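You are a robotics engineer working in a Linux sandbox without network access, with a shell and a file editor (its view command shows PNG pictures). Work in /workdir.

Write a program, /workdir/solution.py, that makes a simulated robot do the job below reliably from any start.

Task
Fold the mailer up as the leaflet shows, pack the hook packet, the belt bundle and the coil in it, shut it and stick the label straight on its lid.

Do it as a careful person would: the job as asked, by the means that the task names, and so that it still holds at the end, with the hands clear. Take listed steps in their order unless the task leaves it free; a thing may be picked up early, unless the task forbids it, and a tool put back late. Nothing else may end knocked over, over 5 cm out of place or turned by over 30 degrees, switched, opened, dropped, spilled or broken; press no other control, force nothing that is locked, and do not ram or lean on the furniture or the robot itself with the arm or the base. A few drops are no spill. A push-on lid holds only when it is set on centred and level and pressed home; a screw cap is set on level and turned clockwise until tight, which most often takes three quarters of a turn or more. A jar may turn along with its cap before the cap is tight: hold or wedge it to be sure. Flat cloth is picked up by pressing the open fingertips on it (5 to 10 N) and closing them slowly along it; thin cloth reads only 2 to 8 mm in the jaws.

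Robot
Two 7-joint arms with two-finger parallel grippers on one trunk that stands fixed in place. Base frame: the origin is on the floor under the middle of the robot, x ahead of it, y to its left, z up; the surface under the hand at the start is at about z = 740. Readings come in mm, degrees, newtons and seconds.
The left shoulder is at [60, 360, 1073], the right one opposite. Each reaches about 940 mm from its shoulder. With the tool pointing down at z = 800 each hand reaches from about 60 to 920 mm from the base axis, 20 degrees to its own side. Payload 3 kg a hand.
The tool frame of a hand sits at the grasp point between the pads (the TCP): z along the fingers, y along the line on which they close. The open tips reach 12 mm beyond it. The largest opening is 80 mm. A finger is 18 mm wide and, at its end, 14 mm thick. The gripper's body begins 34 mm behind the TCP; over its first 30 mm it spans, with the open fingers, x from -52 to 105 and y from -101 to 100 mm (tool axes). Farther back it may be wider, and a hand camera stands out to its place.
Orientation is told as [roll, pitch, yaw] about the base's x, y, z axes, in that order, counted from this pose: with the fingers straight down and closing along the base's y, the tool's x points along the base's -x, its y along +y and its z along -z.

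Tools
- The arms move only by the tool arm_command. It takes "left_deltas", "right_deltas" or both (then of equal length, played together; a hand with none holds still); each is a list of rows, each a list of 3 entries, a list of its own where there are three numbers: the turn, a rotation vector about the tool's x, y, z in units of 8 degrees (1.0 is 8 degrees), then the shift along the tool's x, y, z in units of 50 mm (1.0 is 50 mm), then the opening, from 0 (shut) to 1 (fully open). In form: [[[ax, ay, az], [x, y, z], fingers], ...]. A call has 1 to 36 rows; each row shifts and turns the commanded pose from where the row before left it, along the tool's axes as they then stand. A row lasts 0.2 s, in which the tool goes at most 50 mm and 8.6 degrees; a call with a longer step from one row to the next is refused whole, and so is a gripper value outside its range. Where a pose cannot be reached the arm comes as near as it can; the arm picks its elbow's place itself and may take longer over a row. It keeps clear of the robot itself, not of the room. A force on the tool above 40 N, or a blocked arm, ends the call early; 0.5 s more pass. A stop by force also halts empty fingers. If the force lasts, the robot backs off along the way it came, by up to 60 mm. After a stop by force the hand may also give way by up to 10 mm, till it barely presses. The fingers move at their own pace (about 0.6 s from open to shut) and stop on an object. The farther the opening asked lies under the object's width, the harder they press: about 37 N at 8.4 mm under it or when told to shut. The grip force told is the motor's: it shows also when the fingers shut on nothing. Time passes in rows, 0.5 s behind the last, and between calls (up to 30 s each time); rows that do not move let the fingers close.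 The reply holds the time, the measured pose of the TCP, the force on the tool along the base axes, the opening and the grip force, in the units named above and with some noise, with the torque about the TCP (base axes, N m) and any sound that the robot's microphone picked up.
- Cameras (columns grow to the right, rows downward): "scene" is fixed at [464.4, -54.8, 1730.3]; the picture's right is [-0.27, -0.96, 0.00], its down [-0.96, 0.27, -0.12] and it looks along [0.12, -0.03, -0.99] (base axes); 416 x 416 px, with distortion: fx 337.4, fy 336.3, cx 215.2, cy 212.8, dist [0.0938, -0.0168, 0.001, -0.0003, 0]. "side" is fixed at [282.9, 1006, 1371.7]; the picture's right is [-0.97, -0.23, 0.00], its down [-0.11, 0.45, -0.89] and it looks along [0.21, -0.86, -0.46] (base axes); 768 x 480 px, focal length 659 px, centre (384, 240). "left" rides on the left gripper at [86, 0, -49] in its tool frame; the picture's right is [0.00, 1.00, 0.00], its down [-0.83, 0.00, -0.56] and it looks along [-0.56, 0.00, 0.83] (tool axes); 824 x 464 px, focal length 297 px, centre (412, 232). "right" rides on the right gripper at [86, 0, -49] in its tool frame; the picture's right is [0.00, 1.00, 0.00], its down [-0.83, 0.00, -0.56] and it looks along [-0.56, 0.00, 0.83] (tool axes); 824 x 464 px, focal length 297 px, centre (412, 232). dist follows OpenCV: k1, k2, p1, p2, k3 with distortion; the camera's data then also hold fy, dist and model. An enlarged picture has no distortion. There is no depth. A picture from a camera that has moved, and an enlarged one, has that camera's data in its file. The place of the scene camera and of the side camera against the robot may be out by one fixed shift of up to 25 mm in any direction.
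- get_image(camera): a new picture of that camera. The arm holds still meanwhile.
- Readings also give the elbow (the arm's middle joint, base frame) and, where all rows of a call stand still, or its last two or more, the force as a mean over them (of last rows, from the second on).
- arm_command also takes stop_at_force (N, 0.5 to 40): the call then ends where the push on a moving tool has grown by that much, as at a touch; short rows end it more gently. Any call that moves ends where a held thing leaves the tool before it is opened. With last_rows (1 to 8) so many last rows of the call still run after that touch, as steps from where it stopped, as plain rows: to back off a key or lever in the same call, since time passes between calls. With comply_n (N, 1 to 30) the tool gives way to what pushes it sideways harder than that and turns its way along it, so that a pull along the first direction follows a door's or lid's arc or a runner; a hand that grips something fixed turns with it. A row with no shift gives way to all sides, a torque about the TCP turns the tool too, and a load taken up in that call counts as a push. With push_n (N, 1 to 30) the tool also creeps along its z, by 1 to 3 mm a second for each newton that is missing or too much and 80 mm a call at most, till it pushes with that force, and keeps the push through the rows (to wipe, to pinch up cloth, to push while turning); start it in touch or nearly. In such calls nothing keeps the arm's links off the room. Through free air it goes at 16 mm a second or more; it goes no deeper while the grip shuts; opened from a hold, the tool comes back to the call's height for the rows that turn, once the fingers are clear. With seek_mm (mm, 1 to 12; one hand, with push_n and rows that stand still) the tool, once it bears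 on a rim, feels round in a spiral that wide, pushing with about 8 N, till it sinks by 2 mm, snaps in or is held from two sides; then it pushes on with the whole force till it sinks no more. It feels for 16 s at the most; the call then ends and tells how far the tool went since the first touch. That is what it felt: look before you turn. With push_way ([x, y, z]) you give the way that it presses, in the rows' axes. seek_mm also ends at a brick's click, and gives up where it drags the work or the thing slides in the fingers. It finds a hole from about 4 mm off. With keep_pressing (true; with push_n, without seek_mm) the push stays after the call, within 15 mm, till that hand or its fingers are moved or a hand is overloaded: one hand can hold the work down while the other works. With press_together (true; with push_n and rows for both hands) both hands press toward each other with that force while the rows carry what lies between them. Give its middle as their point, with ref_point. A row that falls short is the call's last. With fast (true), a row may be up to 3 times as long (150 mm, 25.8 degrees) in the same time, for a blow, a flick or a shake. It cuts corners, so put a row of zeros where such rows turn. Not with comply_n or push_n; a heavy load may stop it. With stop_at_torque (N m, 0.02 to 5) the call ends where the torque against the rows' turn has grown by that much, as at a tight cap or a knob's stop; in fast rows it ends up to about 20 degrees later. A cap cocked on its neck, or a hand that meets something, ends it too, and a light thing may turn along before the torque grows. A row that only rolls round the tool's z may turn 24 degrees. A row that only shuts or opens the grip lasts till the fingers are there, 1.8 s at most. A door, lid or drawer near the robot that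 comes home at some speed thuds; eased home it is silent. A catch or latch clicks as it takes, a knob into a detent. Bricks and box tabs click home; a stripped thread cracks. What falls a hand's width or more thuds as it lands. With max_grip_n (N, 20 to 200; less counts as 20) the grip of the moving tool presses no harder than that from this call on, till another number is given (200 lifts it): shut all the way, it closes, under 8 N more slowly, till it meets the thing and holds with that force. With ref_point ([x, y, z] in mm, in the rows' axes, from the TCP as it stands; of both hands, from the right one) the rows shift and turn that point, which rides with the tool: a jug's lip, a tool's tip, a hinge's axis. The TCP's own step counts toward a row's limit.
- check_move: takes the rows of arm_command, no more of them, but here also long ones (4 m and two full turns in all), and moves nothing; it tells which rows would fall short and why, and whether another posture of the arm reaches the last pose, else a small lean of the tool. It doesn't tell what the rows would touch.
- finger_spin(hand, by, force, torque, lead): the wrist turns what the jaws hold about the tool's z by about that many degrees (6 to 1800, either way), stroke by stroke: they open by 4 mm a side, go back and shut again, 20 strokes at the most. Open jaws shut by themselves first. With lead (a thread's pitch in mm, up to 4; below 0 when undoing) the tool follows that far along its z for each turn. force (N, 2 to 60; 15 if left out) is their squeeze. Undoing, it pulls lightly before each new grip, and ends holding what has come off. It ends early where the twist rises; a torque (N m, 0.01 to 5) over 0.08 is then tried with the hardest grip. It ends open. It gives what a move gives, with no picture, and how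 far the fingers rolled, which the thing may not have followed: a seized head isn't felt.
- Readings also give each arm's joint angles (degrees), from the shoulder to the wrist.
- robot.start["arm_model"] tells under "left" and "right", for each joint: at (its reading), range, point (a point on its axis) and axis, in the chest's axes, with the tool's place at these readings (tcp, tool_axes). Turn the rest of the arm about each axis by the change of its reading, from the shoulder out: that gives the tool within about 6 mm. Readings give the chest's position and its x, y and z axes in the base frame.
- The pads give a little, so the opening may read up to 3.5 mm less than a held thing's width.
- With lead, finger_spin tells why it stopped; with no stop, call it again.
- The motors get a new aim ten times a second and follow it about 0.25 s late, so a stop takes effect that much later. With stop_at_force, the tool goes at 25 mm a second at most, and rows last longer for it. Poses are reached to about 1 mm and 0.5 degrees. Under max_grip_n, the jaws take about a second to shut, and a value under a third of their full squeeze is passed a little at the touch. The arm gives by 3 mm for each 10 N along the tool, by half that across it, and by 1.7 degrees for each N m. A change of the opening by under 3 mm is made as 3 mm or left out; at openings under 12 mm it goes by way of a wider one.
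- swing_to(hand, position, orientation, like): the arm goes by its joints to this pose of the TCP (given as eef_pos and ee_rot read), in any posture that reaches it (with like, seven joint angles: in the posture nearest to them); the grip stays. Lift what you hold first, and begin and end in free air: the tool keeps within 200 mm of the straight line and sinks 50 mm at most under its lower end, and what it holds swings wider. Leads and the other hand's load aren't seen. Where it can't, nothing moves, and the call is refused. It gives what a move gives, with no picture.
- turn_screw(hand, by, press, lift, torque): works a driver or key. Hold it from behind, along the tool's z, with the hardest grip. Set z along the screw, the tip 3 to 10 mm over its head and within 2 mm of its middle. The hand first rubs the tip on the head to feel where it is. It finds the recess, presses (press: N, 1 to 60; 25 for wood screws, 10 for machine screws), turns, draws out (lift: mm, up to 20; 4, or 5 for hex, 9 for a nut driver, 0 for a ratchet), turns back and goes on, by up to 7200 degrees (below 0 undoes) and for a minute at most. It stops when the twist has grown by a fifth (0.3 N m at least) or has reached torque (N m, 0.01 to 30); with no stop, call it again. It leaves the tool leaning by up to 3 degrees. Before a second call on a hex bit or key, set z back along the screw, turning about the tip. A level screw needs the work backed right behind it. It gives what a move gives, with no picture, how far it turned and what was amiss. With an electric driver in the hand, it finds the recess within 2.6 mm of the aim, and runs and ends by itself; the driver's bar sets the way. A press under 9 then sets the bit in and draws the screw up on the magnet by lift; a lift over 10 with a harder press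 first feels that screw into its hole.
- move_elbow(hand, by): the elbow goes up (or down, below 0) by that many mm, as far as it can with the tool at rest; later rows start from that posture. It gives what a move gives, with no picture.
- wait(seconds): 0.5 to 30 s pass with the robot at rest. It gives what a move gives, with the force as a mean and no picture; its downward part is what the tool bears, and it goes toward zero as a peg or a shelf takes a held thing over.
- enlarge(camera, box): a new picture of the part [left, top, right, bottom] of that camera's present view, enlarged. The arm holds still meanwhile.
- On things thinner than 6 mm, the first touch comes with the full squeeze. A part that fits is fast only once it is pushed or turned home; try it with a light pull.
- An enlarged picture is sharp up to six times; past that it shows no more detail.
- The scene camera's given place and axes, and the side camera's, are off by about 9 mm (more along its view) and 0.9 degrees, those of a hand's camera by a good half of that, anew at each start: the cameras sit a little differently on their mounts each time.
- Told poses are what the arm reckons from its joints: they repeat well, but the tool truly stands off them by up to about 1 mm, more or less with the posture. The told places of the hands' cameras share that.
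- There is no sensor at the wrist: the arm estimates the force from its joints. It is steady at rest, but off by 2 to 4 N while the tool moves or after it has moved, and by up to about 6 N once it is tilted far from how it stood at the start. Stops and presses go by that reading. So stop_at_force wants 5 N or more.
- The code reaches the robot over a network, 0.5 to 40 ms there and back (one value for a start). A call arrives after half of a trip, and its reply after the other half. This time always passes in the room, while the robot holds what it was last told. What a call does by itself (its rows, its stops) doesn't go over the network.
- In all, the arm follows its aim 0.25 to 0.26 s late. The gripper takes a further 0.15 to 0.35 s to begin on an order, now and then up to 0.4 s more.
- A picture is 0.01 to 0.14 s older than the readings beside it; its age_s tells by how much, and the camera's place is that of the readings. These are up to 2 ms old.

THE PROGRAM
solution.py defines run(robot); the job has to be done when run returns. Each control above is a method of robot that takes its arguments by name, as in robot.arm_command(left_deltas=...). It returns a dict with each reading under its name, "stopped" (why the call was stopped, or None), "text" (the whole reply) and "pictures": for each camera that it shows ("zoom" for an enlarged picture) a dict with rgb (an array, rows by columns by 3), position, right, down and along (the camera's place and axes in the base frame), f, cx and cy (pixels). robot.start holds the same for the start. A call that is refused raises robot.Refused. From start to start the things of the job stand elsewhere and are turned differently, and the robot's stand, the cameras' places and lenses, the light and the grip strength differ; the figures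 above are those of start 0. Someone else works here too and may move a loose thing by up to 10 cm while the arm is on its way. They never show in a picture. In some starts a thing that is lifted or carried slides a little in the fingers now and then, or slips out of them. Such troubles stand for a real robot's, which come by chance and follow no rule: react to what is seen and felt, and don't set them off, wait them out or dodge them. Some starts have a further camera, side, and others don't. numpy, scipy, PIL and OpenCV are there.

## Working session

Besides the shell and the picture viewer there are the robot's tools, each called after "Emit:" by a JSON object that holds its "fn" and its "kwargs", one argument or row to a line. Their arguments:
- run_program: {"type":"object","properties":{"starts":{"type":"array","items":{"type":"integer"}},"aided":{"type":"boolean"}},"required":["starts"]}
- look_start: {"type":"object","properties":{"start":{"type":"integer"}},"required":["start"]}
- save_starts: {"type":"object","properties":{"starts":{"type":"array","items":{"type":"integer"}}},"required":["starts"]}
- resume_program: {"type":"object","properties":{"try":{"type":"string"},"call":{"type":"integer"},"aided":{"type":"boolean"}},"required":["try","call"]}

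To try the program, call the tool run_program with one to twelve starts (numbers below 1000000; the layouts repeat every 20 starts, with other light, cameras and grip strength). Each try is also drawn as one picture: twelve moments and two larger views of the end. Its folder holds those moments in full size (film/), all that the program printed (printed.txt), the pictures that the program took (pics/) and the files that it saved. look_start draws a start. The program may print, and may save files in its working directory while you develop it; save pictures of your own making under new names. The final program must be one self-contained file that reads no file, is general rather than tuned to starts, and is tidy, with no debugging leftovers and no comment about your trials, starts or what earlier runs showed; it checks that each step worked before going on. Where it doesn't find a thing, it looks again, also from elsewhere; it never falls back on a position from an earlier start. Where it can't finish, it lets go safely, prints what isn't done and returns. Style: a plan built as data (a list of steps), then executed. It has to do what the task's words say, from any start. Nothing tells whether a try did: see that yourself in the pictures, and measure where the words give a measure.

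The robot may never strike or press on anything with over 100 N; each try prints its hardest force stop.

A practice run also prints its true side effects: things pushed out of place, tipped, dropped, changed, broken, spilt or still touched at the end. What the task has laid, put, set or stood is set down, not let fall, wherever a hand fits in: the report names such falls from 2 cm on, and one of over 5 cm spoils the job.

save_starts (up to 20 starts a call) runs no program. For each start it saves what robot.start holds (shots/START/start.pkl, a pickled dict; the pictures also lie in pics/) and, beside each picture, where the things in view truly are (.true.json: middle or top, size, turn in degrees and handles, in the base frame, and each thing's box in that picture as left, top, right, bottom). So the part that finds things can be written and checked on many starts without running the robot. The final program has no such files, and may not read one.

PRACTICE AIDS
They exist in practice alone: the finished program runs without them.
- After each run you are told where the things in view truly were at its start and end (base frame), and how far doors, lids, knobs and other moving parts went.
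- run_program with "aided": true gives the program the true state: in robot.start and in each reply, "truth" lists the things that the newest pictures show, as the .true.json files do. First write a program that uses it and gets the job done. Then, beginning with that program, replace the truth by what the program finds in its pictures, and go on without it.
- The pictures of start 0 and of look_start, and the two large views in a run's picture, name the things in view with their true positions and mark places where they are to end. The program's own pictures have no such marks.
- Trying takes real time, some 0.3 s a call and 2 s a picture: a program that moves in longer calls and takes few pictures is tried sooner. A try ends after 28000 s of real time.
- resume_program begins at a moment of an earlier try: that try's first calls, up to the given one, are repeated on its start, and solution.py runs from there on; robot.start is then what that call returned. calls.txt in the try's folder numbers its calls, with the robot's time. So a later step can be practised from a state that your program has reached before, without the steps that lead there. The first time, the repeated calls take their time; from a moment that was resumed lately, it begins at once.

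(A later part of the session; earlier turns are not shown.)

```bash
cd /workdir; cat src/c_vision.py
```

```text
# ---------------------------------------------------------------- pictures

CELL = 2.5           # of the maps of the bench, in mm
GRID = np.stack(np.meshgrid(np.arange(150, 1050, CELL), np.arange(-750, 750, CELL), indexing="ij"), axis=-1)
SMALL = 3            # outlines are compared in pictures shrunk by this much


def box_points(*spans):
    return np.stack(np.meshgrid(*[np.linspace(low, high, 4) for low, high in spans]), axis=-1).reshape(-1, 3)


def hand_parts(gap):
    """The fingers, body and camera of a hand as clouds of points in its tool frame."""
    finger = [box_points((-10, 10), (gap / 2 - 1, gap / 2 + 15), (-7, 13)),
              box_points((-11, 11), (gap / 2 + 2, gap / 2 + 27), (-36, -5))]
    return finger + [part * [1, -1, 1] for part in finger] + [
        box_points((-32, 32), (-103, 103), (-102, -34)),
        box_points((-55, 55), (-55, 55), (-300, -45)),
        box_points((60, 106), (-16, 16), (-130, -35))]


class View:
    """A picture from a hand's camera, balanced so that the bench is white."""

    def __init__(self, picture, side, cast, mount, robot_parts):
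        self.side, self.focal, self.centre = side, picture["f"], np.array([picture["cx"], picture["cy"]]) - 0.5
        axes = np.column_stack([picture[name] for name in ("right", "down", "along")])
        self.told = Frame(np.array(picture["position"], float), Rotation.from_matrix(axes).as_matrix())
        self.remount(mount)
        rgb = np.asarray(picture["rgb"], np.float32) / cast
        if "dist" in picture:
            lens = np.array([[self.focal, 0, self.centre[0]], [0, picture["fy"], self.centre[1]], [0, 0, 1]])
            rgb = cv2.undistort(rgb, lens, np.array(picture["dist"]), None, np.where(np.diag([0, 1, 0]), self.focal, lens))
        smooth = cv2.GaussianBlur(rgb, (0, 0), 1.0)
        self.chroma = smooth / (smooth.sum(axis=-1, keepdims=True) + 1e-3) - 1 / 3
        white = np.percentile(smooth.mean(axis=-1)[norm(self.chroma) < 0.04], 80)
        self.rgb = (rgb / white).astype(np.float32)
        self.level = (smooth.mean(axis=-1) / white).astype(np.float32)
        self.clear = 1 - self.covered(robot_parts, 1)

    def remount(self, mount):
        """Corrects the camera's place by a shift and a rotation vector in its own axes."""
        self.frame = Frame(self.told.point(mount[:3]), self.told.axes @ turn(mount[3:]))

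    def project(self, points):
        local = self.frame.local(points)
        return self.centre + self.focal * local[..., :2] / np.maximum(local[..., 2:], 1.0)

    def hull(self, points):
        """The outline in the picture of what lies ahead of the camera of a convex cloud."""
        points = points[self.frame.local(points)[:, 2] > 15]
        return cv2.convexHull(self.project(points).astype(np.float32))[:, 0] if len(points) > 2 else np.empty((0, 2))

    def covered(self, clouds, shrink):
        mask = np.zeros(np.array(self.level.shape) // shrink, np.uint8)
        for hull in filter(len, map(self.hull, clouds)):
            cv2.fillConvexPoly(mask, np.round(((hull + 0.5) / shrink - 0.5) * 16).astype(np.int32), 1, shift=4)
        return mask

    def shows(self, colour):
        """Which pixels have this colour."""
        hue = np.array(colour) - 1 / 3
        share = self.chroma @ hue / (hue @ hue)
        astray = norm(self.chroma - share[..., None] * hue) / norm(hue)
        return (share > 0.55) & (share < 2.0) & (astray < 0.4 * share) & (self.level > 0.12)

    def shows_item(self, item):
        return self.shows(item.colour) & ~self.shows(CARD_COLOUR)

    def shows_bench(self):
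        return (norm(self.chroma) < 0.04) & (self.level > 0.55)

    def tint(self, colour):
        """How much of this colour each pixel holds; what is grey holds none."""
        hue = np.array(colour) - 1 / 3
        return (self.rgb @ (hue / (hue @ hue) / 2)).astype(np.float32)

    def sample(self, image, pixels):
        """The picture's values at these pixels; not a number outside it and where the robot is in the way."""
        image = np.where(self.clear, image, np.nan).astype(np.float32)
        return cv2.remap(image, pixels.astype(np.float32), None, cv2.INTER_LINEAR, borderValue=np.nan)

    def from_above(self, image, z):
        """The picture as a map of the level z."""
        return self.sample(image, self.project(np.insert(GRID, 2, z, axis=-1)))


def merged(maps):
    """The mean of several maps where any of them has a value."""
    count = np.isfinite(maps).sum(axis=0)
    return np.where(count > 0, np.nansum(maps, axis=0) / np.maximum(count, 1), np.nan).astype(np.float32)


def best_match(evidence, weights, yaws):
    """Slides and turns a pattern of (outline, weight) over a map; gives x, y, yaw and the mean agreement."""
    half = int(max(norm(np.array(outline)).max() for outline, _ in weights) / CELL) + 1
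    best = (-np.inf,)
    for yaw in yaws:
        pattern = np.zeros((2 * half + 1, 2 * half + 1), np.float32)
        for outline, weight in weights:
            cells = np.array(outline) @ about_z(yaw)[:2, :2].T / CELL + half
            cv2.fillPoly(pattern, [np.round(cells[:, ::-1]).astype(np.int32)], weight)
        score = cv2.filter2D(np.nan_to_num(evidence), -1, pattern, borderType=cv2.BORDER_CONSTANT) / abs(pattern).sum()
        cell = np.unravel_index(score.argmax(), score.shape)
        best = max(best, (score[cell], *GRID[cell], yaw))
    return (*best[1:], best[0])


# ---------------------------------------------------------------- fitting outlines

def silhouette(view, body, slabs):
    """The rim points that lie on the body's outline in a view: their numbers, pixels and outward normals."""
    pixels = view.project(body.rim_points(slabs))
    ahead = view.project(body.rim_points(slabs, 1.0)) - pixels
    across = ahead[:, ::-1] * [1, -1] / np.maximum(norm(ahead), 1e-6)[:, None]
    normals = np.stack([across, -across])
    probes = pixels + np.multiply.outer([0.1, 2.0, 4.0], normals)
    free = np.ones(probes.shape[:-1], bool)
    for index, (corners, slab) in enumerate(zip(body.corners, slabs)):
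        if body.dark_edges:
            face = body.thickness * (slab.local(view.frame.origin)[2] > 0)
            corners = corners[corners[:, 2] == face]
            free &= (body.owner != index) | (body.rim[:, 2] == face)
        hull = view.hull(slab.point(corners))
        if len(hull) > 2:
            outward = (np.roll(hull, -1, axis=0) - hull)[:, ::-1] * [1, -1]
            free &= (probes @ outward.T > (hull * outward).sum(axis=1)).any(axis=-1)
    way, numbers = np.nonzero(free.all(axis=0))
    return numbers, pixels[numbers], normals[way, numbers]


def find_edges(view, signal, pixels, normals, reach):
    """How far along each normal the signal falls off; gives that, which points could be seen, and which had an edge."""
    steps = np.arange(-reach - 2, reach + 2.1, 0.5)
    profile = view.sample(signal, pixels[:, None] + steps[:, None] * normals[:, None])
    seen = np.isfinite(profile).all(axis=1)
    profile = np.nan_to_num(profile)
    inside, outside, steps = profile[:, :-6], profile[:, 6:], steps[3:-3]
    fall, rows = inside - outside, np.arange(len(pixels))
    at = 1 + np.argmax((fall * (outside < 0.6 * inside) / (1 + 0.5 * (steps / reach) ** 2))[:, 1:-1], axis=1)
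    before, peak, after = (fall[rows, at + k] for k in (-1, 0, 1))
    offset = steps[at] + 0.5 * np.clip((after - before) / np.maximum(4 * peak - 2 * before - 2 * after, 1e-6), -1, 1)
    return offset, seen, seen & (peak > 0.17) & (outside[rows, at] < 0.6 * inside[rows, at])


def fit_edges(views, signals, body, place, start, spread, reaches=(8, 4, 2.5)):
    """Adjusts values until the body's outline lies on the edges in the views.

    place(values) gives the body's slabs, and spread how far each value is likely to be from its start.
    Gives the values and the share of the visible outline that lies on an edge."""
    values = start = np.array(start, float)
    for reach in reaches:
        slabs, targets, visible = place(values), [], 0
        for view, signal in zip(views, signals):
            numbers, pixels, normals = silhouette(view, body, slabs)
            if len(numbers):
                offset, seen, found = find_edges(view, signal, pixels, normals, reach)
                visible += seen.sum()
                targets.append((view, numbers[found], normals[found], ((pixels * normals).sum(axis=1) + offset)[found]))

        def misses(trial):
            points = body.rim_points(place(trial))
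            return np.concatenate([(view.project(points[numbers]) * normals).sum(axis=1) - line
                                   for view, numbers, normals, line in targets] + [(trial - start) / spread])

        values = least_squares(misses, values, loss="soft_l1", f_scale=reach / 8, x_scale=spread, max_nfev=15).x
    return values, (abs(misses(values)[:-len(values)]) < 1.5).sum() / max(visible, 30)


def fit_areas(views, colour, body, place, start, spread):
    """Searches value by value for the outline that covers most of the colour and least else."""
    evidence = [cv2.resize(np.float32((2 * view.shows(colour) - 1) * view.clear), None, fx=1 / SMALL, fy=1 / SMALL,
                           interpolation=cv2.INTER_AREA) for view in views]

    def score(trial):
        clouds = [slab.point(corners) for corners, slab in zip(body.corners, place(trial))]
        masks = [view.covered(clouds, SMALL) for view in views]
        return (sum((mask * shown[:len(mask), :mask.shape[1]]).sum() for mask, shown in zip(masks, evidence))
                - 8 * (((trial - start) / spread) ** 2).sum())

    values = start = np.array(start, float)
    for scale in (1.0, 0.5, 0.25, 0.12):
        for step in np.diag(np.array(spread) * scale):
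            values = max((values + k * step for k in (0, -1, 1, -2, 2)), key=score)
    return values


# ---------------------------------------------------------------- finding things

class Eyes:
    """Takes pictures with the hands' cameras and finds things in them."""

    def __init__(self, arms):
        self.arms = arms
        self.mount = {side: np.zeros(6) for side in HANDS}
        self.cast = {}

    def view(self, side, box=None):
        picture = self.arms.picture(HANDS[side], box)
        if side not in self.cast:
            rgb = np.asarray(picture["rgb"], np.float32).reshape(-1, 3)
            pale = (rgb.sum(axis=1) > np.median(rgb.sum(axis=1))) & (rgb.min(axis=1) > 0.72 * rgb.max(axis=1))
            self.cast[side] = np.median(rgb[pale], axis=0)
        parts = [Frame(*self.arms.pose(hand)).point(part) for hand in HANDS
                 for part in hand_parts(self.arms.width(hand))[:4 if hand == side else None]]
        return View(picture, side, self.cast[side], self.mount[side], parts)

    def blank(self, views):
        """The flat blank, wherever it lies."""
        card = merged([view.from_above(view.shows(CARD_COLOUR), BENCH + CARD) for view in views])
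        outlines = [(outline, 1.0) for *_, outline in PANELS.values()]
        x, y, yaw, agreement = best_match(2 * card - 1, outlines, range(-180, 180, 4))
        return Mailer(level(x, y, yaw)) if agreement > 0.6 else None

    def calibrate(self, views, blank):
        """Learns how the cameras sit on their mounts from the flat blank, seen from several sides."""
        def place(values):
            self.mount = {LEFT: values[3:9], RIGHT: values[9:]}
            for view in views:
                view.remount(self.mount[view.side])
            return Mailer(level(*values[:3])).slabs()

        start = [*blank.frame.origin[:2], blank.frame.yaw, *self.mount[LEFT], *self.mount[RIGHT]]
        values, share = fit_edges(views, [view.tint(CARD_COLOUR) for view in views], BLANK, place, start,
                                  [20, 20, 5] + [3, 3, 3, 0.4, 0.4, 0.4] * 2, (16, 10, 6, 4, 2.5, 2.5))
        place(values)
        return Mailer(level(*values[:3])) if share > 0.7 else None

    def mailer(self, views, guess, doubts, shift=6.0):
        """The mailer near a guess, with the creases in doubts free by about so many degrees; and how well it fits."""
        def state(values):
            return Mailer(level(*values[:3]), {**guess.folds, **dict(zip(doubts, values[3:]))})

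        def place(values):
            return state(values).slabs()

        start = [*guess.frame.origin[:2], guess.frame.yaw, *[guess.angle(crease) for crease in doubts]]
        spread = [shift, shift, shift / 3, *doubts.values()]
        values = fit_areas(views, CARD_COLOUR, BLANK, place, start, spread)
        values, share = fit_edges(views, [view.tint(CARD_COLOUR) for view in views], BLANK, place, values, spread)
        return state(values), share

    def item(self, views, item):
        """The frame under the middle of an item, its first axis along the item's length; None if it is not seen."""
        z, found = BENCH + ITEM_HEIGHT / 2, []
        for view in views:
            colour = view.from_above(view.shows_item(item), z)
            ground = view.from_above(view.shows_bench() | view.shows(CARD_COLOUR), z)
            joined = cv2.morphologyEx(np.uint8(colour > 0.5), cv2.MORPH_CLOSE, np.ones((11, 11), np.uint8))
            for blob in cv2.findContours(joined, cv2.RETR_EXTERNAL, cv2.CHAIN_APPROX_NONE)[0]:
                (column, row), sides, angle = cv2.minAreaRect(blob)
                middle = GRID[0, 0] + CELL * np.array([row, column])
                ring = abs(norm(GRID - middle) - 0.5 * item.length - 25) < CELL
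                misfit = norm(CELL * np.sort(sides) - [item.width, item.length])
                if misfit < 24 and np.nansum(ground[ring]) > 0.5 * max(np.isfinite(ground[ring]).sum(), 0.3 * ring.sum()):
                    found.append((misfit, *middle, (90 if sides[0] > sides[1] else 0) - angle))
        if not found:
            return None
        values, share = fit_edges(views, [view.tint(item.colour) for view in views], item.body,
                                  lambda trial: [level(*trial)], min(found)[1:], [8, 8, 15], (6, 4, 2.5))
        return level(*values) if share > 0.3 else None

    def contents(self, view, box):
        """The items of which a fair part shows on the floor of the box."""
        floor = (abs(box.local(np.insert(GRID, 2, BENCH, axis=-1))[..., :2]) < (94, 54)).all(axis=-1)
        return {item for item in ITEMS if CELL ** 2 * np.nansum(
            view.from_above(view.shows_item(item), BENCH + ITEM_HEIGHT)[floor]) > 0.15 * item.length * item.width}

    def label(self, views, front):
        """The frame of the label on its feeder, the second axis pointing away from its free end."""
        light = merged([view.from_above(view.level, BENCH + LABEL_HEIGHT) for view in views])
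        evidence = np.where(GRID[..., 0] > front, np.clip((light - 0.6) / 0.25, -1, 1), 0).astype(np.float32)
        pattern = [(both_halves([(52, -12), (52, 85)]), -0.6), (rectangle(30, 45), 1.0)]
        *start, agreement = best_match(evidence, pattern, range(-180, 180, 5))
        values, share = fit_edges(views, [view.level - 0.3 for view in views], LABEL,
                                  lambda trial: [level(*trial, LABEL_HEIGHT)], start, [8, 8, 6], (6, 4, 2.5))
        return level(*values, LABEL_HEIGHT) if agreement > 0.55 and share > 0.35 else None

    def label_on(self, views, lid):
        """The label's u, v and turn against a frame on the lid; None if it is not there."""
        def place(values):
            return [Frame(lid.point((*values[:2], 0)), lid.axes @ about_z(values[2]))]

        values, share = fit_edges(views, [1 - view.tint(CARD_COLOUR) for view in views], LABEL, place,
                                  np.zeros(3), [8, 8, 6], (12, 8, 4, 2.5))
        return values if share > 0.5 else None

    def bare(self, views):
        """The map of where nothing lies on the bench."""
        return np.any([view.from_above(view.shows_bench(), BENCH) > 0.5 for view in views], axis=0)

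    def front_edge(self, views):
        """The x of the bench's edge toward the robot."""
        bench = merged([view.from_above(view.shows_bench() | view.shows(CARD_COLOUR), BENCH) for view in views])
        profile = np.nan_to_num(merged(bench.T[abs(GRID[0, :, 1]) < 250]))
        gain = np.cumsum(profile - 0.5)
        return GRID[np.argmin(gain[:len(gain) // 2]), 0, 0] + CELL / 2

    def back_limit(self, views, blank):
        """The x at which the leaflet's foot begins, told by the brown of its drawings."""
        brown = np.uint8(np.any([view.from_above(view.shows(CARD_COLOUR), BENCH) > 0.5 for view in views], axis=0))
        for corners, slab in zip(BLANK.corners, blank.slabs()):
            cells = (slab.point(corners)[:, :2] - GRID[0, 0]) / CELL
            hull = cv2.convexHull(np.round(cells[:, ::-1]).astype(np.int32))
            cv2.polylines(cv2.fillConvexPoly(brown, hull, 0), [hull], True, 0, 7)
        drawn = cv2.morphologyEx(brown, cv2.MORPH_OPEN, np.ones((5, 5), np.uint8)) > 0
        return np.min(GRID[drawn & (GRID[..., 0] > 600), 0], initial=GRID[-1, 0, 0]) - 30
```

```bash
cd /workdir; cat src/d_job.py
```

```text
# ---------------------------------------------------------------- the bench and what is on it

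ROBOT_FRONT = 185.0  # the blank must not come nearer to the robot
OVERHANG = 11.0      # of the blank over the bench's edge, where its front wall is lifted
MIDDLE = 40.0        # from the middle of the base toward the lid: the point that the blank is turned about
SURVEY = [(520, 130, 90, 22), (420, 190, 0, 25), (620, 190, 180, 25), (400, 400, 0, 25), (650, 380, 180, 25)]

# Rectangles ((u from, to), (v from, to)) in the mailer's frame.
BLANK_ZONES = [((-250, 250), (-54, 54)), ((-150, 150), (-122, 210)), ((-88, 88), (210, 291))]
HAND_ZONES = [((0, 305), (-120, 170)), ((0, 430), (-35, 35))]   # where the right hand is as low as the feeder
BOX_ZONES = [((-110, 160), (-60, 130))]                         # the folded box with its open lid
WORK_ZONE = ((-300, 300), (-500, 300))                          # where no loose thing may lie


def distance_to(zone, frame, points):
    """How far points on the bench lie from a rectangle of a frame; below zero inside it."""
    low, high = np.transpose(zone)
    local = (points[..., :2] - frame.origin[:2]) @ frame.axes[:2, :2]
    beyond = np.maximum(low - local, local - high)
    return norm(np.maximum(beyond, 0)) + np.minimum(beyond.max(axis=-1), 0)


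class Job:
    """What is known of the bench and of the things on it."""

    def __init__(self, robot):
        self.arms = Arms(robot)
        self.eyes = Eyes(self.arms)
        self.mailer = self.label = self.feeder = None
        self.items, self.packed, self.doubts = {}, set(), {}
        self.edge = self.back = self.bare = self.spot = None
        self.locked, self.labelled = set(), False

    @property
    def place(self):
        """Where the mailer is worked on."""
        return level(*self.spot, -90)

    @property
    def flat_place(self):
        """The same as long as the lid lies flat and needs room."""
        return level(min(self.spot[0], self.back - 300), self.spot[1], -90)

    @property
    def edge_place(self):
        return level(self.edge - OVERHANG + 122, self.spot[1], -90)

    def expect(self, folds, doubt=12.0):
        """Notes what creases should now be like; the next look measures them."""
        self.mailer.folds.update(folds)
        self.doubts.update(dict.fromkeys(folds, doubt))

    def views(self, ways):
        self.arms.visit(ways)
        return [self.eyes.view(side) for side in ways]

    def look(self):
        """Draws both hands back to the mailer's sides and finds it anew."""
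        middle, views = level(*self.mailer.frame.point((0, MIDDLE, 0))[:2], -90), []
        for swing in (0, 35, -35):
            views += self.views({side: lookout(middle, (0, 0, 45), 90 - side * (90 + swing), 48, 430)
                                 for side in HANDS})
            if self.find_mailer(views):
                return
        raise Failed("the mailer is not to be found")

    def find_mailer(self, views):
        mailer, share = self.eyes.mailer(views, self.mailer, self.doubts)
        if share < 0.6:
            flat = self.mailer.angle("back") < 20 and self.eyes.blank(views)
            guess = Mailer(flat.frame, self.mailer.folds) if flat else self.mailer
            mailer, share = self.eyes.mailer(views, guess, self.doubts, 6.0 if flat else 50.0)
        if share >= 0.6:
            self.mailer, self.doubts = mailer, {}
        return share >= 0.6

    def crowding(self, frame, zones, margin=30.0):
        """Grows as these zones of a frame come within the margin of the feeder."""
        return max(0.0, margin - min(distance_to(zone, frame, self.feeder).min() for zone in zones)) ** 2

    def blank_crowding(self, frame):
        """Grows as the flat blank comes near the feeder, the leaflet or the robot."""
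        x = frame.point([(u, v, 0) for us, vs in BLANK_ZONES for u in us for v in vs])[:, 0]
        return self.crowding(frame, BLANK_ZONES) + max(0.0, x.max() + 10 - self.back, ROBOT_FRONT - x.min()) ** 2

    def let_go(self):
        """Sets down what the hands carry, opens them and lifts them clear, wherever they are."""
        arms = self.arms
        for side in sorted(HANDS, key=lambda side: arms.width(side) < 5):
            arms.aim[side] = arms.pose(side)
            if arms.tip(side)[2] < BENCH + 220:
                if arms.gap[side] == 0 and arms.width(side) > 30:
                    arms.send({side: [Way(np.array([*arms.aim[side][0][:2], BENCH + TIP + 5]))]}, stop_at_force=7)
                arms.send({side: [Way(gap=min(OPEN, arms.width(side) + 30), rows=4)]})
                clear = Way(*arms.aim[side]).back(50)
                arms.send({side: [clear, Way(np.array([*clear.point[:2], BENCH + 260]))]})


def survey(job):
    """Finds the blank, the things to pack, the label and the bounds of the free bench."""
    eyes, views = job.eyes, []
    for count, (x, y, camera, tilt) in enumerate(SURVEY, 1):
        views += job.views({side: lookout(level(x, -side * y, 0), (0, 0, 0), -side * camera, tilt, 420)
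                            for side in HANDS})
        blank = count >= 3 and eyes.blank(views)
        job.mailer = blank and eyes.calibrate(views, blank)
        if job.mailer:
            job.edge, job.back, job.bare = eyes.front_edge(views), eyes.back_limit(views, job.mailer), eyes.bare(views)
            job.label = eyes.label(views, job.edge)
            job.items = {item: eyes.item(views, item) for item in ITEMS}
            if job.label and all(job.items.values()):
                job.feeder = job.label.point(np.insert(along_outline(FEEDER, 20)[0], 2, 0, axis=1))
                job.spot = choose_spot(job)
                return
    raise Failed("not everything was found")


def choose_spot(job):
    """The work place nearest to the middle at which blank and hands keep clear of the feeder."""
    def cost(spot):
        job.spot = spot
        return (job.crowding(job.place, HAND_ZONES, 15) + job.crowding(job.edge_place, BLANK_ZONES)
                + job.crowding(job.flat_place, BLANK_ZONES) + 0.2 * abs(spot[0] - 480) + 0.1 * abs(spot[1]))

    nearest = max(460, job.edge + 115)
    return min(((x, y) for x in nearest + np.arange(0, 50, 10) for y in range(-20, 220, 10)), key=cost)


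def choose_lid_spot(job):
    """The same for the folded box, which needs less room, while the hands have to reach farther for its lid."""
    nearest = max(450, job.edge + 85)
    return min(((x, y) for x in nearest + np.arange(0, 40, 10) for y in range(-10, 220, 10)),
               key=lambda spot: job.crowding(level(*spot, -90), BOX_ZONES) + 0.1 * norm(np.subtract(spot, (465, -10))))


# ---------------------------------------------------------------- sliding the flat blank

SKIM = 1.0                         # height of fingertips that push the flat card
CORNER = np.array([159.0, 69.5])   # of a shut hand that stands between an ear and a side wall


@dataclass(frozen=True)
class Cage:
    """Shut fingers in two opposite inner corners of the blank; the right hand's corner has these signs of u and v."""
    u: int
    v: int

    def way(self, side, frame, slack, z, rows=1):
        corner = side * (CORNER + slack) * (self.u, self.v)
        return frame.way((*corner, z), tool(90 - 90 * side * self.u), 0, rows=rows)

    def cost(self, job, frames):
        """Low if the hands stay side by side and clear of the feeder while the blank goes through these frames."""
        zones = [np.sort(np.array(zone) * [[side * self.u], [side * self.v]])
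                 for side in HANDS for zone in (((109, 190), (-32, 171)), ((190, 264), (54, 85)))]
        apart = np.array([-2 * frame.axes[1, :2] @ (CORNER * (self.u, self.v)) for frame in frames])
        cramped = sum(cramp(side, self.way(side, frame, 0, 10)) ** 2 for side in HANDS for frame in frames)
        return (sum(3 * job.crowding(frame, zones, 25) for frame in frames) + cramped
                + 100 * (np.maximum(110 - apart, 0) ** 2).sum() + 0.02 * (350 - apart.min()))


CAGES = [Cage(u, v) for u in (1, -1) for v in (1, -1)]


def pose_of(frame):
    """The x and y of the blank's middle, and its yaw within half a turn of facing the robot."""
    return (*frame.point((0, MIDDLE, 0))[:2], wrap(frame.yaw + 90) - 90)


def between(job, poses, step):
    """Frames of the blank along straight legs between poses, a step apart at most."""
    legs = [np.linspace(start, end, int(norm((end - start) * (1, 1, 5.6)) / step) + 2)[1:]
            for start, end in zip(np.array(poses), np.array(poses[1:]))]
    return [level(*pose).moved(0, -MIDDLE, 0) for pose in np.vstack([poses[:1], *legs])]


def plan_slide(job):
    """The legs, as (cage, start, end), that take the blank to a free place, turn it there and bring it to the edge."""
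    start, goal = pose_of(job.mailer.frame), pose_of(job.edge_place)

    def plan(centre):
        poses = [start, (*centre, start[2]), (*centre, np.clip(start[2], -178, -2)), (*centre, -90), goal]
        legs = [leg for leg in zip(poses, poses[1:]) if norm(np.subtract(*leg)) > 4] or [(start, goal)]
        frames = [between(job, leg, 60) for leg in legs]
        costs = [{cage: cage.cost(job, stretch) for cage in CAGES} for stretch in frames]
        total, cages = min(((sum(map(dict.get, costs, cages)) + 100 * len(list(groupby(cages))), cages)
                            for cages in product(CAGES, repeat=len(legs))), key=lambda option: option[0])
        total += sum(map(job.blank_crowding, sum(frames, []))) + 0.3 * norm(np.diff(poses, axis=0)[:, :2]).sum()
        return total, [(cage, *leg) for cage, leg in zip(cages, legs)]

    centres = [(x, y) for x in np.arange(max(goal[0], 440), 640, 40) for y in range(-120, 240, 40)]
    return min(map(plan, [start[:2], goal[:2]] + centres), key=lambda option: option[0])[1]


def at_edge(job):
    frame, goal = job.mailer.frame, job.edge_place
    u, v, _ = goal.local(frame.point((FRONT_PINCH.spot[0], -122, 0)))
    return abs(u - FRONT_PINCH.spot[0]) < 15 and abs(v + 122) < 4 and abs(wrap(frame.yaw - goal.yaw)) < 4


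def slide_blank(job):
    """Makes the next stroke of the blank's way to the bench's edge."""
    arms, eyes = job.arms, job.eyes
    cage, legs = next(groupby(plan_slide(job), key=lambda leg: leg[0]))
    start = job.mailer.frame
    frames = between(job, [pose_of(start)] + [end for *_, end in legs], 11.5)
    arms.travel({side: [cage.way(side, start, 9, z) for z in (110, 9)] for side in HANDS})
    seen, share = eyes.mailer([eyes.view(side) for side in HANDS], job.mailer, {})
    if share < 0.35 or norm(seen.frame.origin - start.origin) > 6:
        raise Failed("the blank is not between the fingers")
    arms.work({side: [cage.way(side, start, 7, SKIM, rows=6), Way()] for side in HANDS})
    if max(arms.tip(side)[2] for side in HANDS) > BENCH + CARD - 0.7:
        raise Failed("a finger stands on the blank")
    job.mailer.frame = frames[-1]
    arms.work({side: [cage.way(side, start, 0, SKIM, rows=3)] + [cage.way(side, frame, 0, SKIM) for frame in frames]
               + [Way(rows=2)] for side in HANDS})
    arms.travel({side: [cage.way(side, frames[-1], 5, z) for z in (4, 110)] for side in HANDS})


# ---------------------------------------------------------------- the things to pack

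CARRY = 26.0         # things are carried this low, to be safe if they slip


def in_the_way(job):
    """A test for points on the bench: would a thing there be hit by the blank or by the hands that fold it?"""
    frames = [frame for _, *leg in plan_slide(job) for frame in between(job, leg, 50)]

    def test(points, margin=0.0):
        swept = np.min([distance_to(zone, frame, points) for frame in frames for zone in BLANK_ZONES], axis=0)
        return (swept < 50 + margin) | (distance_to(WORK_ZONE, job.place, points) < margin)
    return test


def way_is_clear(job):
    return not in_the_way(job)(np.array([frame.origin for frame in job.items.values()])).any()


def clear_the_way(job):
    """Moves the things that are in the way to the nearest bare places on the left."""
    arms, blocked = job.arms, in_the_way(job)
    cells = GRID[::4, ::4]
    roomy = cv2.distanceTransform(np.uint8(job.bare), cv2.DIST_L2, 5)[::4, ::4] * CELL > 45
    places = cells[roomy & (cells[..., 0] < min(700, job.back - 80)) & (cells[..., 1] > job.spot[1])]
    places = places[~blocked(places, 12.0) & (norm(places - SHOULDERS[LEFT][:2]) > 320)]
    for item in sorted(ITEMS, key=lambda item: -job.items[item].origin[1]):
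        if blocked(job.items[item].origin):
            frame = pick(job, item)
            room = np.min([norm(places - job.items[other].origin[:2]) for other in ITEMS if other != item], axis=0)
            goal = min(zip(norm(places - frame.origin[:2]) + 10 * np.maximum(105 - room, 0), map(tuple, places)))[1]
            job.items[item] = goal = level(*goal, frame.yaw)
            held = Way(*arms.aim[LEFT])
            arms.travel({LEFT: [frame.carrying(held, goal)]})
            check_item(job, item)
            arms.work({LEFT: [frame.carrying(held, goal.moved(0, 0, 0.5 - CARRY), rows=8)]})
            arms.leave(LEFT, item.width + 18, 60)


def over_item(job, item, z, gap=None, rows=1):
    """The upright left hand over an item, turned so that the fingers have room and the hand keeps off the mailer."""
    frame, others = job.items[item], np.array([job.items[other].origin for other in ITEMS if other != item])
    standing = BLANK.rim_points(job.mailer.slabs())
    standing = standing[standing[:, 2] > BENCH + 35]

    def cost(camera):
        hand = level(*frame.origin[:2], camera)
        fingers = distance_to(((-9, 9), (-item.width / 2 - 25, item.width / 2 + 25)), hand, others).min() - 35
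        body = min(distance_to(zone, hand, standing).min(initial=100)
                   for zone in (((-50, 31), (-101, 101)), ((0, 105), (-16, 16))))
        return max(0, 10 - fingers) + max(0, 20 - body) + 0.02 * abs(camera - 135)

    cameras = range(0, 250, 15) if item.round else [frame.yaw + turns * 180 for turns in (-1, 0, 1, 2)]
    camera = min((camera for camera in cameras if -10 <= camera <= 260), key=cost)
    return level(*frame.origin[:2], 0).way((0, 0, z), tool(camera), gap, rows=rows)


def search_item(job, item):
    """Looks for an item around the place where it last was."""
    around, views = level(*job.items[item].origin[:2], 0), []
    for camera in (90, 180, 10):
        views += job.views({LEFT: lookout(around, (0, 0, 0), camera, 22, 380)})
        frame = job.eyes.item(views, item)
        if frame:
            return frame
    raise Failed(f"the {item.name} is not to be found")


def pick(job, item):
    """Lifts an item a little with the left hand; gives the frame in which it lay."""
    arms, over = job.arms, partial(over_item, job, item)
    for _ in range(4):
        arms.travel({LEFT: [over(120, OPEN), over(55)]})
        before, seen = job.items[item], job.eyes.item([job.eyes.view(LEFT)], item)
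        job.items[item] = seen or search_item(job, item)
        if seen and norm(seen.origin - before.origin) < 20:
            arms.travel({LEFT: [over(30, item.width + 22)]})
            arms.work({LEFT: [over(item.grip, rows=7), Way(gap=0, rows=5), over(item.grip + CARRY, rows=3)]})
            check_item(job, item)
            return seen
    raise Failed(f"the {item.name} does not stay where it is seen")


def check_item(job, item):
    if abs(job.arms.width(LEFT) - item.width) > 6:
        raise Failed(f"the {item.name} is not in the fingers")


def pack(job, item):
    """Sets an item down in the mailer; a round one is then nudged toward its side wall."""
    arms, frame, side = job.arms, job.mailer.frame, np.sign(item.place)
    axes, z = about_y(-15 * side) @ tool(-90), 17 if side else 28

    def way(u, height, gap=None, rows=1):
        return frame.way((u, 2, height), axes, gap, rows=rows)

    pick(job, item)
    job.items[item] = level(*frame.point((-240, -5, 0))[:2], frame.yaw + 90)
    arms.travel({LEFT: [frame.way((-240, -5, item.grip + CARRY), tool(-90))]})
    check_item(job, item)
    arms.travel({LEFT: [frame.way((-200, -5, 105), tool(-90)), way(0.6 * item.place, 105), way(0.8 * item.place, 70)]})
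    arms.work({LEFT: [way(item.place, z, rows=8), Way(gap=item.width + 6, rows=4)]})
    if side:
        arms.work({LEFT: [way(item.place + 3 * side, z + 1, item.width - 8, 4),
                          way(item.place - 2 * side, z + 4, item.width + 4, 3)]})
    arms.travel({LEFT: [way(0.8 * item.place, 70), way(0.6 * item.place, 110)]})


def look_inside(job):
    """Sees from above what lies in the mailer."""
    frame = job.mailer.frame
    job.arms.travel({LEFT: [frame.way((0, 5, 150), tool(-90), OPEN)]})
    job.packed = job.eyes.contents(job.eyes.view(LEFT), frame)
    job.items.update(dict.fromkeys(job.packed, frame))
    job.look()
```

```bash
cd /workdir; cat src/e_steps.py
```

```text
# ---------------------------------------------------------------- front and back walls

FRONT_PINCH = Pinch("front", (36, -103), 90, 0)
WING_PINCH = Pinch(("wing", LEFT), (-129, 188), -25, -115)
FLAP_PINCH = Pinch("flap", (52, 270), -90, 0)
FRONT_HOLDS = {side: Pinch("front", (70 * side, -102), 90 + 15 * side, 90 - 75 * side) for side in HANDS}


def closing(start, end=0):
    """Openings for shutting the hand in steps, so that one finger can be kept in place meanwhile."""
    return [*np.arange(start - 10, end + 15, -10.0), end]


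def lift_front(job):
    """Gets the flat front wall into the right hand.

    A finger reaches down past the overhanging edge and lifts it while the left hand backs the blank's far end;
    the hand then leans until the edge rests on that finger, and shuts."""
    arms, frame, place = job.arms, job.mailer.frame, job.flat_place

    def stop(frame, slack, z, rows=1):
        return frame.way((-106 - max(slack, 0), 222 + slack, z), tool(-90, 12, -90), 0, at=(9, 0, TIP), rows=rows)

    def lip(frame, slack, z, lean, depth, gap=OPEN, rows=1):
        spot = (FRONT_PINCH.spot[0], -122 - slack, z)
        return finger_way(frame, NEAR, spot, tool(0, lean, -90), gap, depth, rows)

    arms.travel({LEFT: [stop(frame, 8, z) for z in (130, 6)], RIGHT: [lip(frame, 6, z, 10, 6) for z in (130, 12)]})
    arms.work({LEFT: [stop(frame, 6, SKIM, 4), stop(frame, -7.5, SKIM, 6)],
               RIGHT: [lip(frame, 5, 0, 10, 6), lip(frame, 0, 0, 10, 6)]})
    arms.work({RIGHT: [lip(frame, -1, 50, 20, 6, rows=7)]})
    job.mailer.frame = place
    arms.work({LEFT: [stop(place, -7.5, SKIM, 14)], RIGHT: [lip(place, -1, 50, 48, 6)]})
    arms.work({RIGHT: [lip(place, -1, 50, 48, 20, rows=6)]})
    arms.work({RIGHT: [lip(place, -1, 49, 48, 20, gap, 3) for gap in closing(OPEN)] + [Way(rows=4)]})
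    arms.travel({LEFT: [stop(place, 15, 5), stop(place, 15, 150), place.way((-260, 120, 220), tool(-130))]})
    arms.check_grip(RIGHT)


def fold_front(job):
    """Folds the front wall well over, so that it springs back to nearly upright."""
    arms, place = job.arms, job.flat_place
    if job.mailer.angle("front") > 28:
        arms.take(RIGHT, FRONT_PINCH.way(job.mailer.frame, job.mailer.folds, 60))
    elif at_edge(job):
        lift_front(job)
    else:
        return slide_blank(job)
    job.mailer.frame = place
    job.expect({"front": 77})
    arms.work({RIGHT: [FRONT_PINCH.way(place, {"front": angle}, rows=3) for angle in (60, 75, 90, 105, 118, 128)]})
    arms.wait(9)
    arms.work({RIGHT: [FRONT_PINCH.way(place, {"front": angle}, rows=2) for angle in (110, 95, 80)]})
    arms.leave(RIGHT, 40)


def wing_way(frame, back, lid, wing=0, gap=0, rows=3):
    return WING_PINCH.way(frame, {"back": back, "lid": lid, ("wing", LEFT): wing}, gap, rows)


def presser(frame, z, rows=1):
    """The open right hand on the flat right side of the blank."""
    return frame.way((215, 0, z), tool(0), 66, rows=rows)


def lift_wing(job):
    """The right hand tilts the blank by its front wall, so that the left hand can take the flat lid by a wing."""
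    arms, frame, front = job.arms, job.flat_place, {"front": job.mailer.angle("front")}
    arms.take(RIGHT, FRONT_PINCH.way(job.mailer.frame, front, 50))
    job.mailer.frame = frame
    rolled, pitched = frame.turned(about_y(12), (175, 0, 0)), frame.turned(about_x(18), (0, -54, 0))
    arms.work({RIGHT: [FRONT_PINCH.way(frame, front), FRONT_PINCH.way(rolled, front, rows=6)]})
    arms.take(LEFT, wing_way(rolled.moved(0, 0, -8), 0, 0, 20, OPEN, 1))
    arms.work({LEFT: [wing_way(pitched, 0, 0, 25, rows=8)], RIGHT: [FRONT_PINCH.way(pitched, front)]})
    arms.leave(RIGHT, 40, 60)
    arms.travel({RIGHT: [presser(frame, 110), presser(frame, 50)]})
    arms.work({LEFT: [wing_way(frame.moved(0, 4, 0), 30, 0, 25, rows=8)], RIGHT: [presser(frame, 6)]})


def fold_back(job):
    """Swings the lid over by its wing until the back wall takes a set, and bends the lid back meanwhile."""
    arms, start = job.arms, job.mailer.angle("back")
    if start < 30:
        lift_wing(job)
    else:
        arms.travel({RIGHT: [presser(job.mailer.frame, z) for z in (150, 10)]})
    frame = job.mailer.frame
    arms.work({RIGHT: [presser(frame, -3, 7)]})
    arms.bear_down(RIGHT, 10.5)
    if start >= 30:
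        arms.take(LEFT, WING_PINCH.way(frame, job.mailer.folds, 70))
    job.expect({"back": 86, "lid": -28, ("back ear", LEFT): -20, ("back ear", RIGHT): -20})
    inward = 1.0
    for stroke in ([(45, 0, 12), (60, -3), (75, -3), (90, -12)], [(110, -30)], [(122, -42)], [(131, -51)],
                   [(139, -58)], [(146, -60)], [(152, -62)], [(157, -64)], [(162, -66)]):
        ways = [wing_way(frame.moved(0, *(-inward * ray(folds[0]))), *folds) for folds in stroke if folds[0] > start]
        arms.work({LEFT: ways or [Way()]})
        back = stroke[-1][0]
        strain = (frame.local(arms.pose(LEFT)[0]) - frame.local(arms.aim[LEFT][0]))[1:] @ ray(back) - 1
        if back <= 90:
            inward -= strain
        elif back < 140:
            frame = frame.moved(0, np.clip(strain / ray(back)[0], -6, 6), 0)
        elif arms.read(LEFT, "contact_force")[2] > 20:
            arms.wait(3)
            if arms.read(LEFT, "contact_force")[2] > 25:
                break
    arms.wait(10)
    arms.work({LEFT: [wing_way(frame, *folds) for folds in ((140, -56), (120, -42), (100, -32), (88, -26))]})
    arms.leave(LEFT, 30, 60)
    arms.travel({RIGHT: [presser(frame, 140)]})


# ---------------------------------------------------------------- ears and side walls

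def hold_front(job, side):
    """Takes the front wall, stands it upright at the work place and presses it down; gives the hand's pose."""
    arms, hold, upright = job.arms, FRONT_HOLDS[side], {"front": 90}
    arms.take(side, hold.way(job.mailer.frame, job.mailer.folds, 50))
    arms.work({side: [hold.way(job.mailer.frame, upright, rows=2), hold.way(job.place, upright, rows=2)]})
    job.mailer.frame = job.place
    job.doubts.update(dict.fromkeys(("front", "back", "lid"), 6.0))
    return arms.bear_down(side)


def hook(frame, side, u, v, z, gap=70, rows=1):
    """The hand reaching in from one side, leaning far out; its far finger is at v."""
    return finger_way(frame, FAR, (side * u, v, z), tool(90 + 90 * side, 50, 90 - 90 * side), gap, rows=rows)


def nudge_back(job, side):
    """Draws a back wall that leans outward upright again by the lid's wing."""
    arms, frame = job.arms, job.place
    if job.mailer.angle("back") < 89:
        behind = panel_point("lid", (0, 170, 0), job.mailer.folds)[1] + 30
        above = hook(frame, side, 200, 20, 170)
        arms.travel({side: [above, hook(frame, side, 200, behind, 110), hook(frame, side, 139, behind, 103)]})
        arms.work({side: [hook(frame, side, 139, 90, 103, rows=3), hook(frame, side, 139, 59, 103, rows=4)]})
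        arms.travel({side: [hook(frame, side, 139, 110, 103, rows=8), hook(frame, side, 200, 110, 120), above]})
        job.expect({"back": 86}, 6.0)


def hook_back_ear(job, side):
    """Brings a back ear out from under the lid's wing."""
    arms, frame = job.arms, job.place
    arms.travel({side: [hook(frame, side, u, 98, z) for u, z in ((200, 110), (185, 40), (133, 20))]})
    arms.work({side: [hook(frame, side, u, v, 20, gap, 3) for u, v, gap in ((133, 56, 70), (127, 38, 50), (116, 24, 30))]
               + [Way(rows=5)]})
    arms.travel({side: [hook(frame, side, *place, 30) for place in ((135, 45, 20), (185, 45, 60), (200, 30, 120))]})


def push_ear(job, side, end, wall):
    """Sweeps an ear far over with the shut fingers, so that it springs back to square."""
    arms, frame = job.arms, job.place
    ear = ("back ear" if end == FAR else "front ear", side)

    def way(angle, out=0, up=0, rows=1):
        lean = np.interp(angle, [-25, 0, 45, 110], [38, 33, 20, 5]) if end == FAR else 0
        height = np.interp(angle, [30, 110], [40, 35]) if end == FAR else 36
        radius = np.interp(angle, [0, 60, 90, 120], [37, 33, 35, 31])
        axes = about_y(side * np.interp(angle, [60, 120], [0, 4])) @ tool(-90, lean, -90)
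        touch = panel_point(ear, (side * (100 + radius), end * (54 + height), -CARD / 2),
                            {"front": wall, "back": wall, ear: angle})
        corner = (end * np.interp(angle, [75, 105], [9, -9]), -side * np.sign(axes[0, 1]) * 14, TIP)
        return frame.way(touch + [side * out, 0, up], axes, 0, at=corner, rows=rows)

    first, last = (15, 154) if end == FAR else (-16, 158)
    job.expect({ear: 90})
    arms.travel({side: [way(first, 30, 70), way(first, 25)]})
    arms.work({side: [way(angle, rows=2) for angle in (first, 30, 60, 80, 100, 120, 140, last)]})
    arms.wait(6)
    arms.travel({side: [way(130), way(105), way(105, 45), way(105, 70, 80)]})


def fold_ears(job, side):
    hold_front(job, -side)
    if job.mailer.angle(("back ear", side)) < 30:
        hook_back_ear(job, side)
    job.arms.travel({side: [job.place.way((side * 190, -40, 130), tool(-90), 0)]})
    for end, ear, wall in ((NEAR, "front ear", 90), (FAR, "back ear", 83)):
        if job.mailer.angle((ear, side)) < 75:
            push_ear(job, side, end, wall)
    job.arms.leave(-side)


def leading(frame, side, u, z, lean=0, gap=70, rows=3):
    """The hand across a side of the mailer; the place is that of the outer corner of its inner finger."""
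    axes = about_y(side * lean) @ tool(-90)
    return frame.way((side * u, -3, z), axes, gap, at=(0, -side * np.sign(axes[0, 1]) * (gap / 2 + 14), TIP), rows=rows)


def roll_side(job, side, held):
    """The holding hand tilts the mailer; one finger goes under the flat side, lifts it and pushes it over the ears."""
    arms, frame = job.arms, job.place
    arms.travel({side: [leading(frame, side, 270, 130, 20, rows=1)]})
    arms.work({-side: [frame.carrying(held, frame.turned(about_y(-12 * side), (-155 * side, 0, 0)), 10)]})
    arms.travel({side: [leading(frame, side, 262, 60, 20, rows=1)]})
    arms.work({side: [leading(frame, side, 231, 60, 20)]})
    arms.work({side: [leading(frame, side, 211, 63, 20)], -side: [replace(held, rows=10)]})
    arms.bear_down(-side)
    arms.work({side: [leading(frame, side, *place) for place in (
        (188, 88, 18), (158, 106, 13), (125, 116, 8), (98, 118, 4), (72, 110), (54, 90), (48, 70), (48, 55))]})


def gather_side(job, side):
    """For a side that has sprung open: one finger pushes its outer wall upright, the other tips its inner wall in."""
    def way(u, z, lean, gap, rows=3):
        axes = about_y(side * lean) @ tool(-90)
        return job.place.way((side * u, -3, z), axes, gap, at=(0, side * np.sign(axes[0, 1]) * gap / 2, TIP), rows=rows)

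    job.arms.travel({side: [way(200, 120, 50, 70, 1), way(170, 38, 50, 70, 1)]})
    job.arms.work({side: [way(*place) for place in (
        (150, 38, 50, 70), (128, 46, 50, 70), (107, 52, 50, 70), (107, 52, 25, 62), (109, 50, 0, 55))]})


def lock_side(job, side):
    """Squeezes a rolled side until its tabs stand over their slots, then presses it down with the palm; did they click?"""
    arms, wanted = job.arms, job.arms.clicks + 2

    def astride(z, gap, rows=4):
        return {side: [job.place.way((side * 99.7, -3, z), tool(-90), gap, rows=rows), Way()]}

    for z in (32, 34, 31, 34, 31, 34, 31):
        arms.work(astride(z, 7), (JOLT, SNAP))
        if arms.width(side) < 11.5:
            break
    for z in (25, 21, 18.5, 16, 13.5, 11):
        clicked = arms.clicks >= wanted
        if arms.send(astride(z, 7), (SNAP,)) or clicked or arms.read(side, "contact_force")[2] > 29:
            break
    arms.send({side: [Way(gap=20, rows=4)]})
    arms.work(astride(32, 24), (JOLT, SNAP))
    return arms.clicks >= wanted


def fold_side(job, side):
    """Rolls a side over the ears and locks it."""
    arms, frame = job.arms, job.place
    held = hold_front(job, -side)
    if not job.locked:
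        nudge_back(job, side)
    walls = [(panel, side) for panel in ("outer", "top", "inner")]
    flat = job.mailer.angle(walls[0]) < 25
    job.expect(dict(zip(walls, (52, 38, 64))), 25.0)
    if flat:
        roll_side(job, side, held)
    else:
        gather_side(job, side)
    arms.work({side: [leading(frame, side, u, z, gap=gap, rows=5)
                      for u, z, gap in ((48, 42, 55), (56, 33, 42), (70, 29, 24))]}, (JOLT, SNAP))
    arms.work({-side: [replace(held, rows=3)]})
    if lock_side(job, side) or lock_side(job, side):
        job.locked.add(side)
        job.expect(dict.fromkeys(walls, 90.0), 3.0)
    arms.travel({side: [frame.way((side * 99.7, -3, z), tool(-90), OPEN, rows=4) for z in (40, 130)]})
    arms.leave(-side)


# ---------------------------------------------------------------- the lid

def hold_side(job):
    """The left hand takes the left wall, squares the mailer at the work place and presses it down."""
    def way(frame, gap, rows=1):
        return frame.way((-99.7, -27, 54), tool(-90, 32, -90), gap, rows=rows)

    job.arms.take(LEFT, way(job.mailer.frame, 40))
    job.arms.work({LEFT: [way(job.place, 0, 2)]})
    job.mailer.frame = job.place
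    job.doubts["lid"] = 10.0
    job.arms.bear_down(LEFT, 6.5)


def fold_wing(job, side):
    """Pushes a wing forward from behind, then squeezes it against the lid so that it springs back to square."""
    arms, job.spot = job.arms, choose_lid_spot(job)
    if side == LEFT:
        hold_front(job, RIGHT)
    else:
        hold_side(job)
    lid = Mailer(job.place, {"back": 90, "lid": min(job.mailer.angle("lid"), -22)}).slab("lid")

    def way(u, ahead, gap, slant=70, v=184, rows=4):
        """The leading finger's outer face stands `ahead` of the lid; the fingers slant inward from along the lid."""
        axes = edgewise(-90 - side * slant, -90 + side * (90 - slant))
        return lid.way((side * u, v, CARD / 2 + ahead - 14 - gap / 2), axes, gap, rows=rows)

    above = job.place.way((side * 190, 60, 250), tool(90 - 90 * side), 0)
    job.expect({("wing", side): 93, "lid": -16})
    arms.travel({side: [above, way(155, -22, 0, 30, 250, 1), way(140, -22, 0, 35, rows=1)]})
    arms.work({side: [way(*place) for place in ((138, 20, 0, 35), (128, 48, 0, 40), (110, 60, 0, 50), (100, 58, 50, 60),
                                                (80, 54, 46), (66, 50, 40), (62, 34, 17))]})
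    arms.wait(6)
    arms.work({side: [way(62, 55, 50)]})
    arms.travel({side: [way(105, 70, 70, 60, rows=1), way(135, 70, 70, 35, 240, 1), replace(above, gap=70)]})
    arms.leave(-side)


def fold_flap(job):
    arms, frame = job.arms, job.place

    def way(lid, flap, gap=0, rows=3):
        return FLAP_PINCH.way(frame, {"back": 90, "lid": lid, "flap": flap}, gap, rows)

    hold_side(job)
    arms.travel({RIGHT: [frame.way((120, 100, 290), tool(0), 70)]})
    arms.take(RIGHT, FLAP_PINCH.way(frame, job.mailer.folds, 70))
    job.expect({"flap": 43, "lid": -15})
    arms.work({RIGHT: [way(-42, 35), way(-45, 70), way(-45, 100)]})
    arms.wait(3)
    arms.work({RIGHT: [way(-38, 58)]})
    arms.leave(RIGHT, 30, 50)
    arms.leave(LEFT)


def shut_lid(job):
    """Takes lid and flap in the open fork of the fingers, leads the flap in behind the front wall and presses home."""
    arms, frame = job.arms, job.place

    def fork(lid, flap, gap, lean, off=0, rows=3):
        spot = panel_point("flap", (52, 263, -CARD / 2 - off), {"back": 90, "lid": lid, "flap": flap})
        return finger_way(frame, NEAR, spot, tool(0, lean, -90), gap, rows=rows)

    def heel(lid, gap, lean, rows=3):
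        spot = panel_point("lid", (52, 193, -CARD / 2), {"back": 90, "lid": lid})
        return finger_way(frame, FAR, spot, tool(0, lean, -90), gap, rows=rows)

    hold_side(job)
    arms.travel({RIGHT: [frame.way((52, 110, 285), tool(0, -15, -90), 55), fork(-38, 55, 55, -32, 30, 1)]})
    arms.work({RIGHT: [fork(lid, flap, 55, -32) for lid, flap in ((-33, 57), (-22, 70), (-12, 88), (-5, 105), (-2, 120))]
               + [fork(-2, 120, 38, -32, rows=4)]})
    arms.leave(LEFT, 40, 60)
    arms.travel({LEFT: [frame.way((-260, -100, 220), tool(-110))]})
    job.expect({"lid": 92})
    job.mailer.folds["flap"] = 88
    arms.work({RIGHT: [fork(lid, 120, 38, lid - 30) for lid in (15, 30, 42, 49, 54, 60, 66)]})
    arms.work({RIGHT: [heel(66, 48, 24, 4), heel(69, 78, 8, 4)]})
    arms.work({RIGHT: [heel(lid, 78, 0) for lid in (78, 86, 92, 95)]})
    arms.wait(10)
    arms.travel({RIGHT: [Way(arms.aim[RIGHT][0] + 90 * UP)]})


# ---------------------------------------------------------------- the label

LABEL_PLACE = 20.0   # right of the middle of the lid, as on the leaflet


def label_way(frame, roll, finger, v, z, lean, gap, up=0.0, rows=3):
    """The right hand on the label's middle line, rolled about the line on which its fingers close."""
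    way = finger_way(frame, finger, (0, v, z), tool(0, lean, -90), gap, up, rows)
    return replace(way, axes=way.axes @ about_y(roll))


def peel_label(job):
    """Bends the label's free end up with one finger, pinches it and peels it off; gives the hand's roll."""
    arms, eyes = job.arms, job.eyes
    label = eyes.label(job.views({RIGHT: lookout(job.label, (0, 0, 0), 0, 30, 200)}), job.edge)
    if not label:
        raise Failed("there is no label on the feeder")
    arc = [(PEEL_BAR, 0) + 22.6 * ray(180 - angle) for angle in (0, 20, 40, 55, 66)]
    roll = min((0, 15, 25, 35, 45), key=lambda roll: cramp(RIGHT, label_way(label, roll, NEAR, -58, 30, 28, 64, TIP)))

    def way(v, z, gap=64, rows=3):
        return label_way(label, roll, NEAR, v, z, 28, gap, TIP, rows)

    arms.work({RIGHT: [way(-45, 60, rows=1), way(-58, 30, rows=1), Way(rows=2)]})
    arms.work({RIGHT: [way(-58, -9, rows=5), way(-44, -9)] + [way(*place) for place in arc]})
    arms.work({RIGHT: [way(*arc[-1], gap, 2) for gap in range(56, -1, -8)] + [Way(rows=4)]})
    arms.work({RIGHT: [way(-18, 43, 0, 4), way(0, 68, 0, 4), way(30, 120, 0, 6)]})
    left_behind = eyes.label([eyes.view(RIGHT)], job.edge)
    if left_behind and norm(left_behind.origin - label.origin) < 25:
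        raise Failed("the label is still on the feeder")
    return roll


def lay_label(job, roll):
    """Rolls the hanging label out on the lid from its far end, holds it down to free the finger, and dabs it on."""
    arms, lid = job.arms, job.mailer.frame.moved(LABEL_PLACE, 0, BOX_HEIGHT)

    def way(finger, v, z, lean, gap=0, rows=3):
        return label_way(lid, roll, finger, v, z, lean, gap, rows=rows)

    arms.travel({RIGHT: [label_way(lid.moved(220, 0, 0), roll, NEAR, 50, 130, 0, 0), way(NEAR, -5, 110, 45, rows=1)]})
    arms.work({RIGHT: [way(NEAR, *place) for place in ((-5, 60, 45), (-9, 53, 45), (-14, 47, 45), (-18, 40, 45),
                                                      (-21.7, 29, 45), (-22.5, 20, 30), (-23.4, 14, 12), (-24, 10, -6))]})
    arms.send({RIGHT: [way(NEAR, -24, 10, -6, gap, 2) for gap in (8, 16, 24)] + [Way(rows=2)]})
    arms.work({RIGHT: [way(FAR, 0, z, -6, 24, 4) for z in (1, -4)]})
    arms.work({RIGHT: [way(FAR, 0, -4, -6, gap, 2) for gap in range(28, 68, 4)]})
    arms.travel({RIGHT: [way(FAR, 0, 45, -6, 64, 1)]})
    for v in (-32, -11, 13, 35):
        above, down = (lid.way((0, v, z), tool(-90), 20, rows=rows) for z, rows in ((8, 2), (-4, 6)))
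        arms.work({RIGHT: [above, down, above]})
    arms.travel({RIGHT: [lid.way((0, 0, 100), tool(-90), OPEN)]})


def stick_label(job):
    lay_label(job, peel_label(job))
    lid = job.mailer.frame.moved(LABEL_PLACE, 0, BOX_HEIGHT)
    found = job.eyes.label_on(job.views({RIGHT: lookout(lid, (0, 0, 0), 0, 15, 200)}), lid)
    print(found)
    job.labelled = found is not None
```

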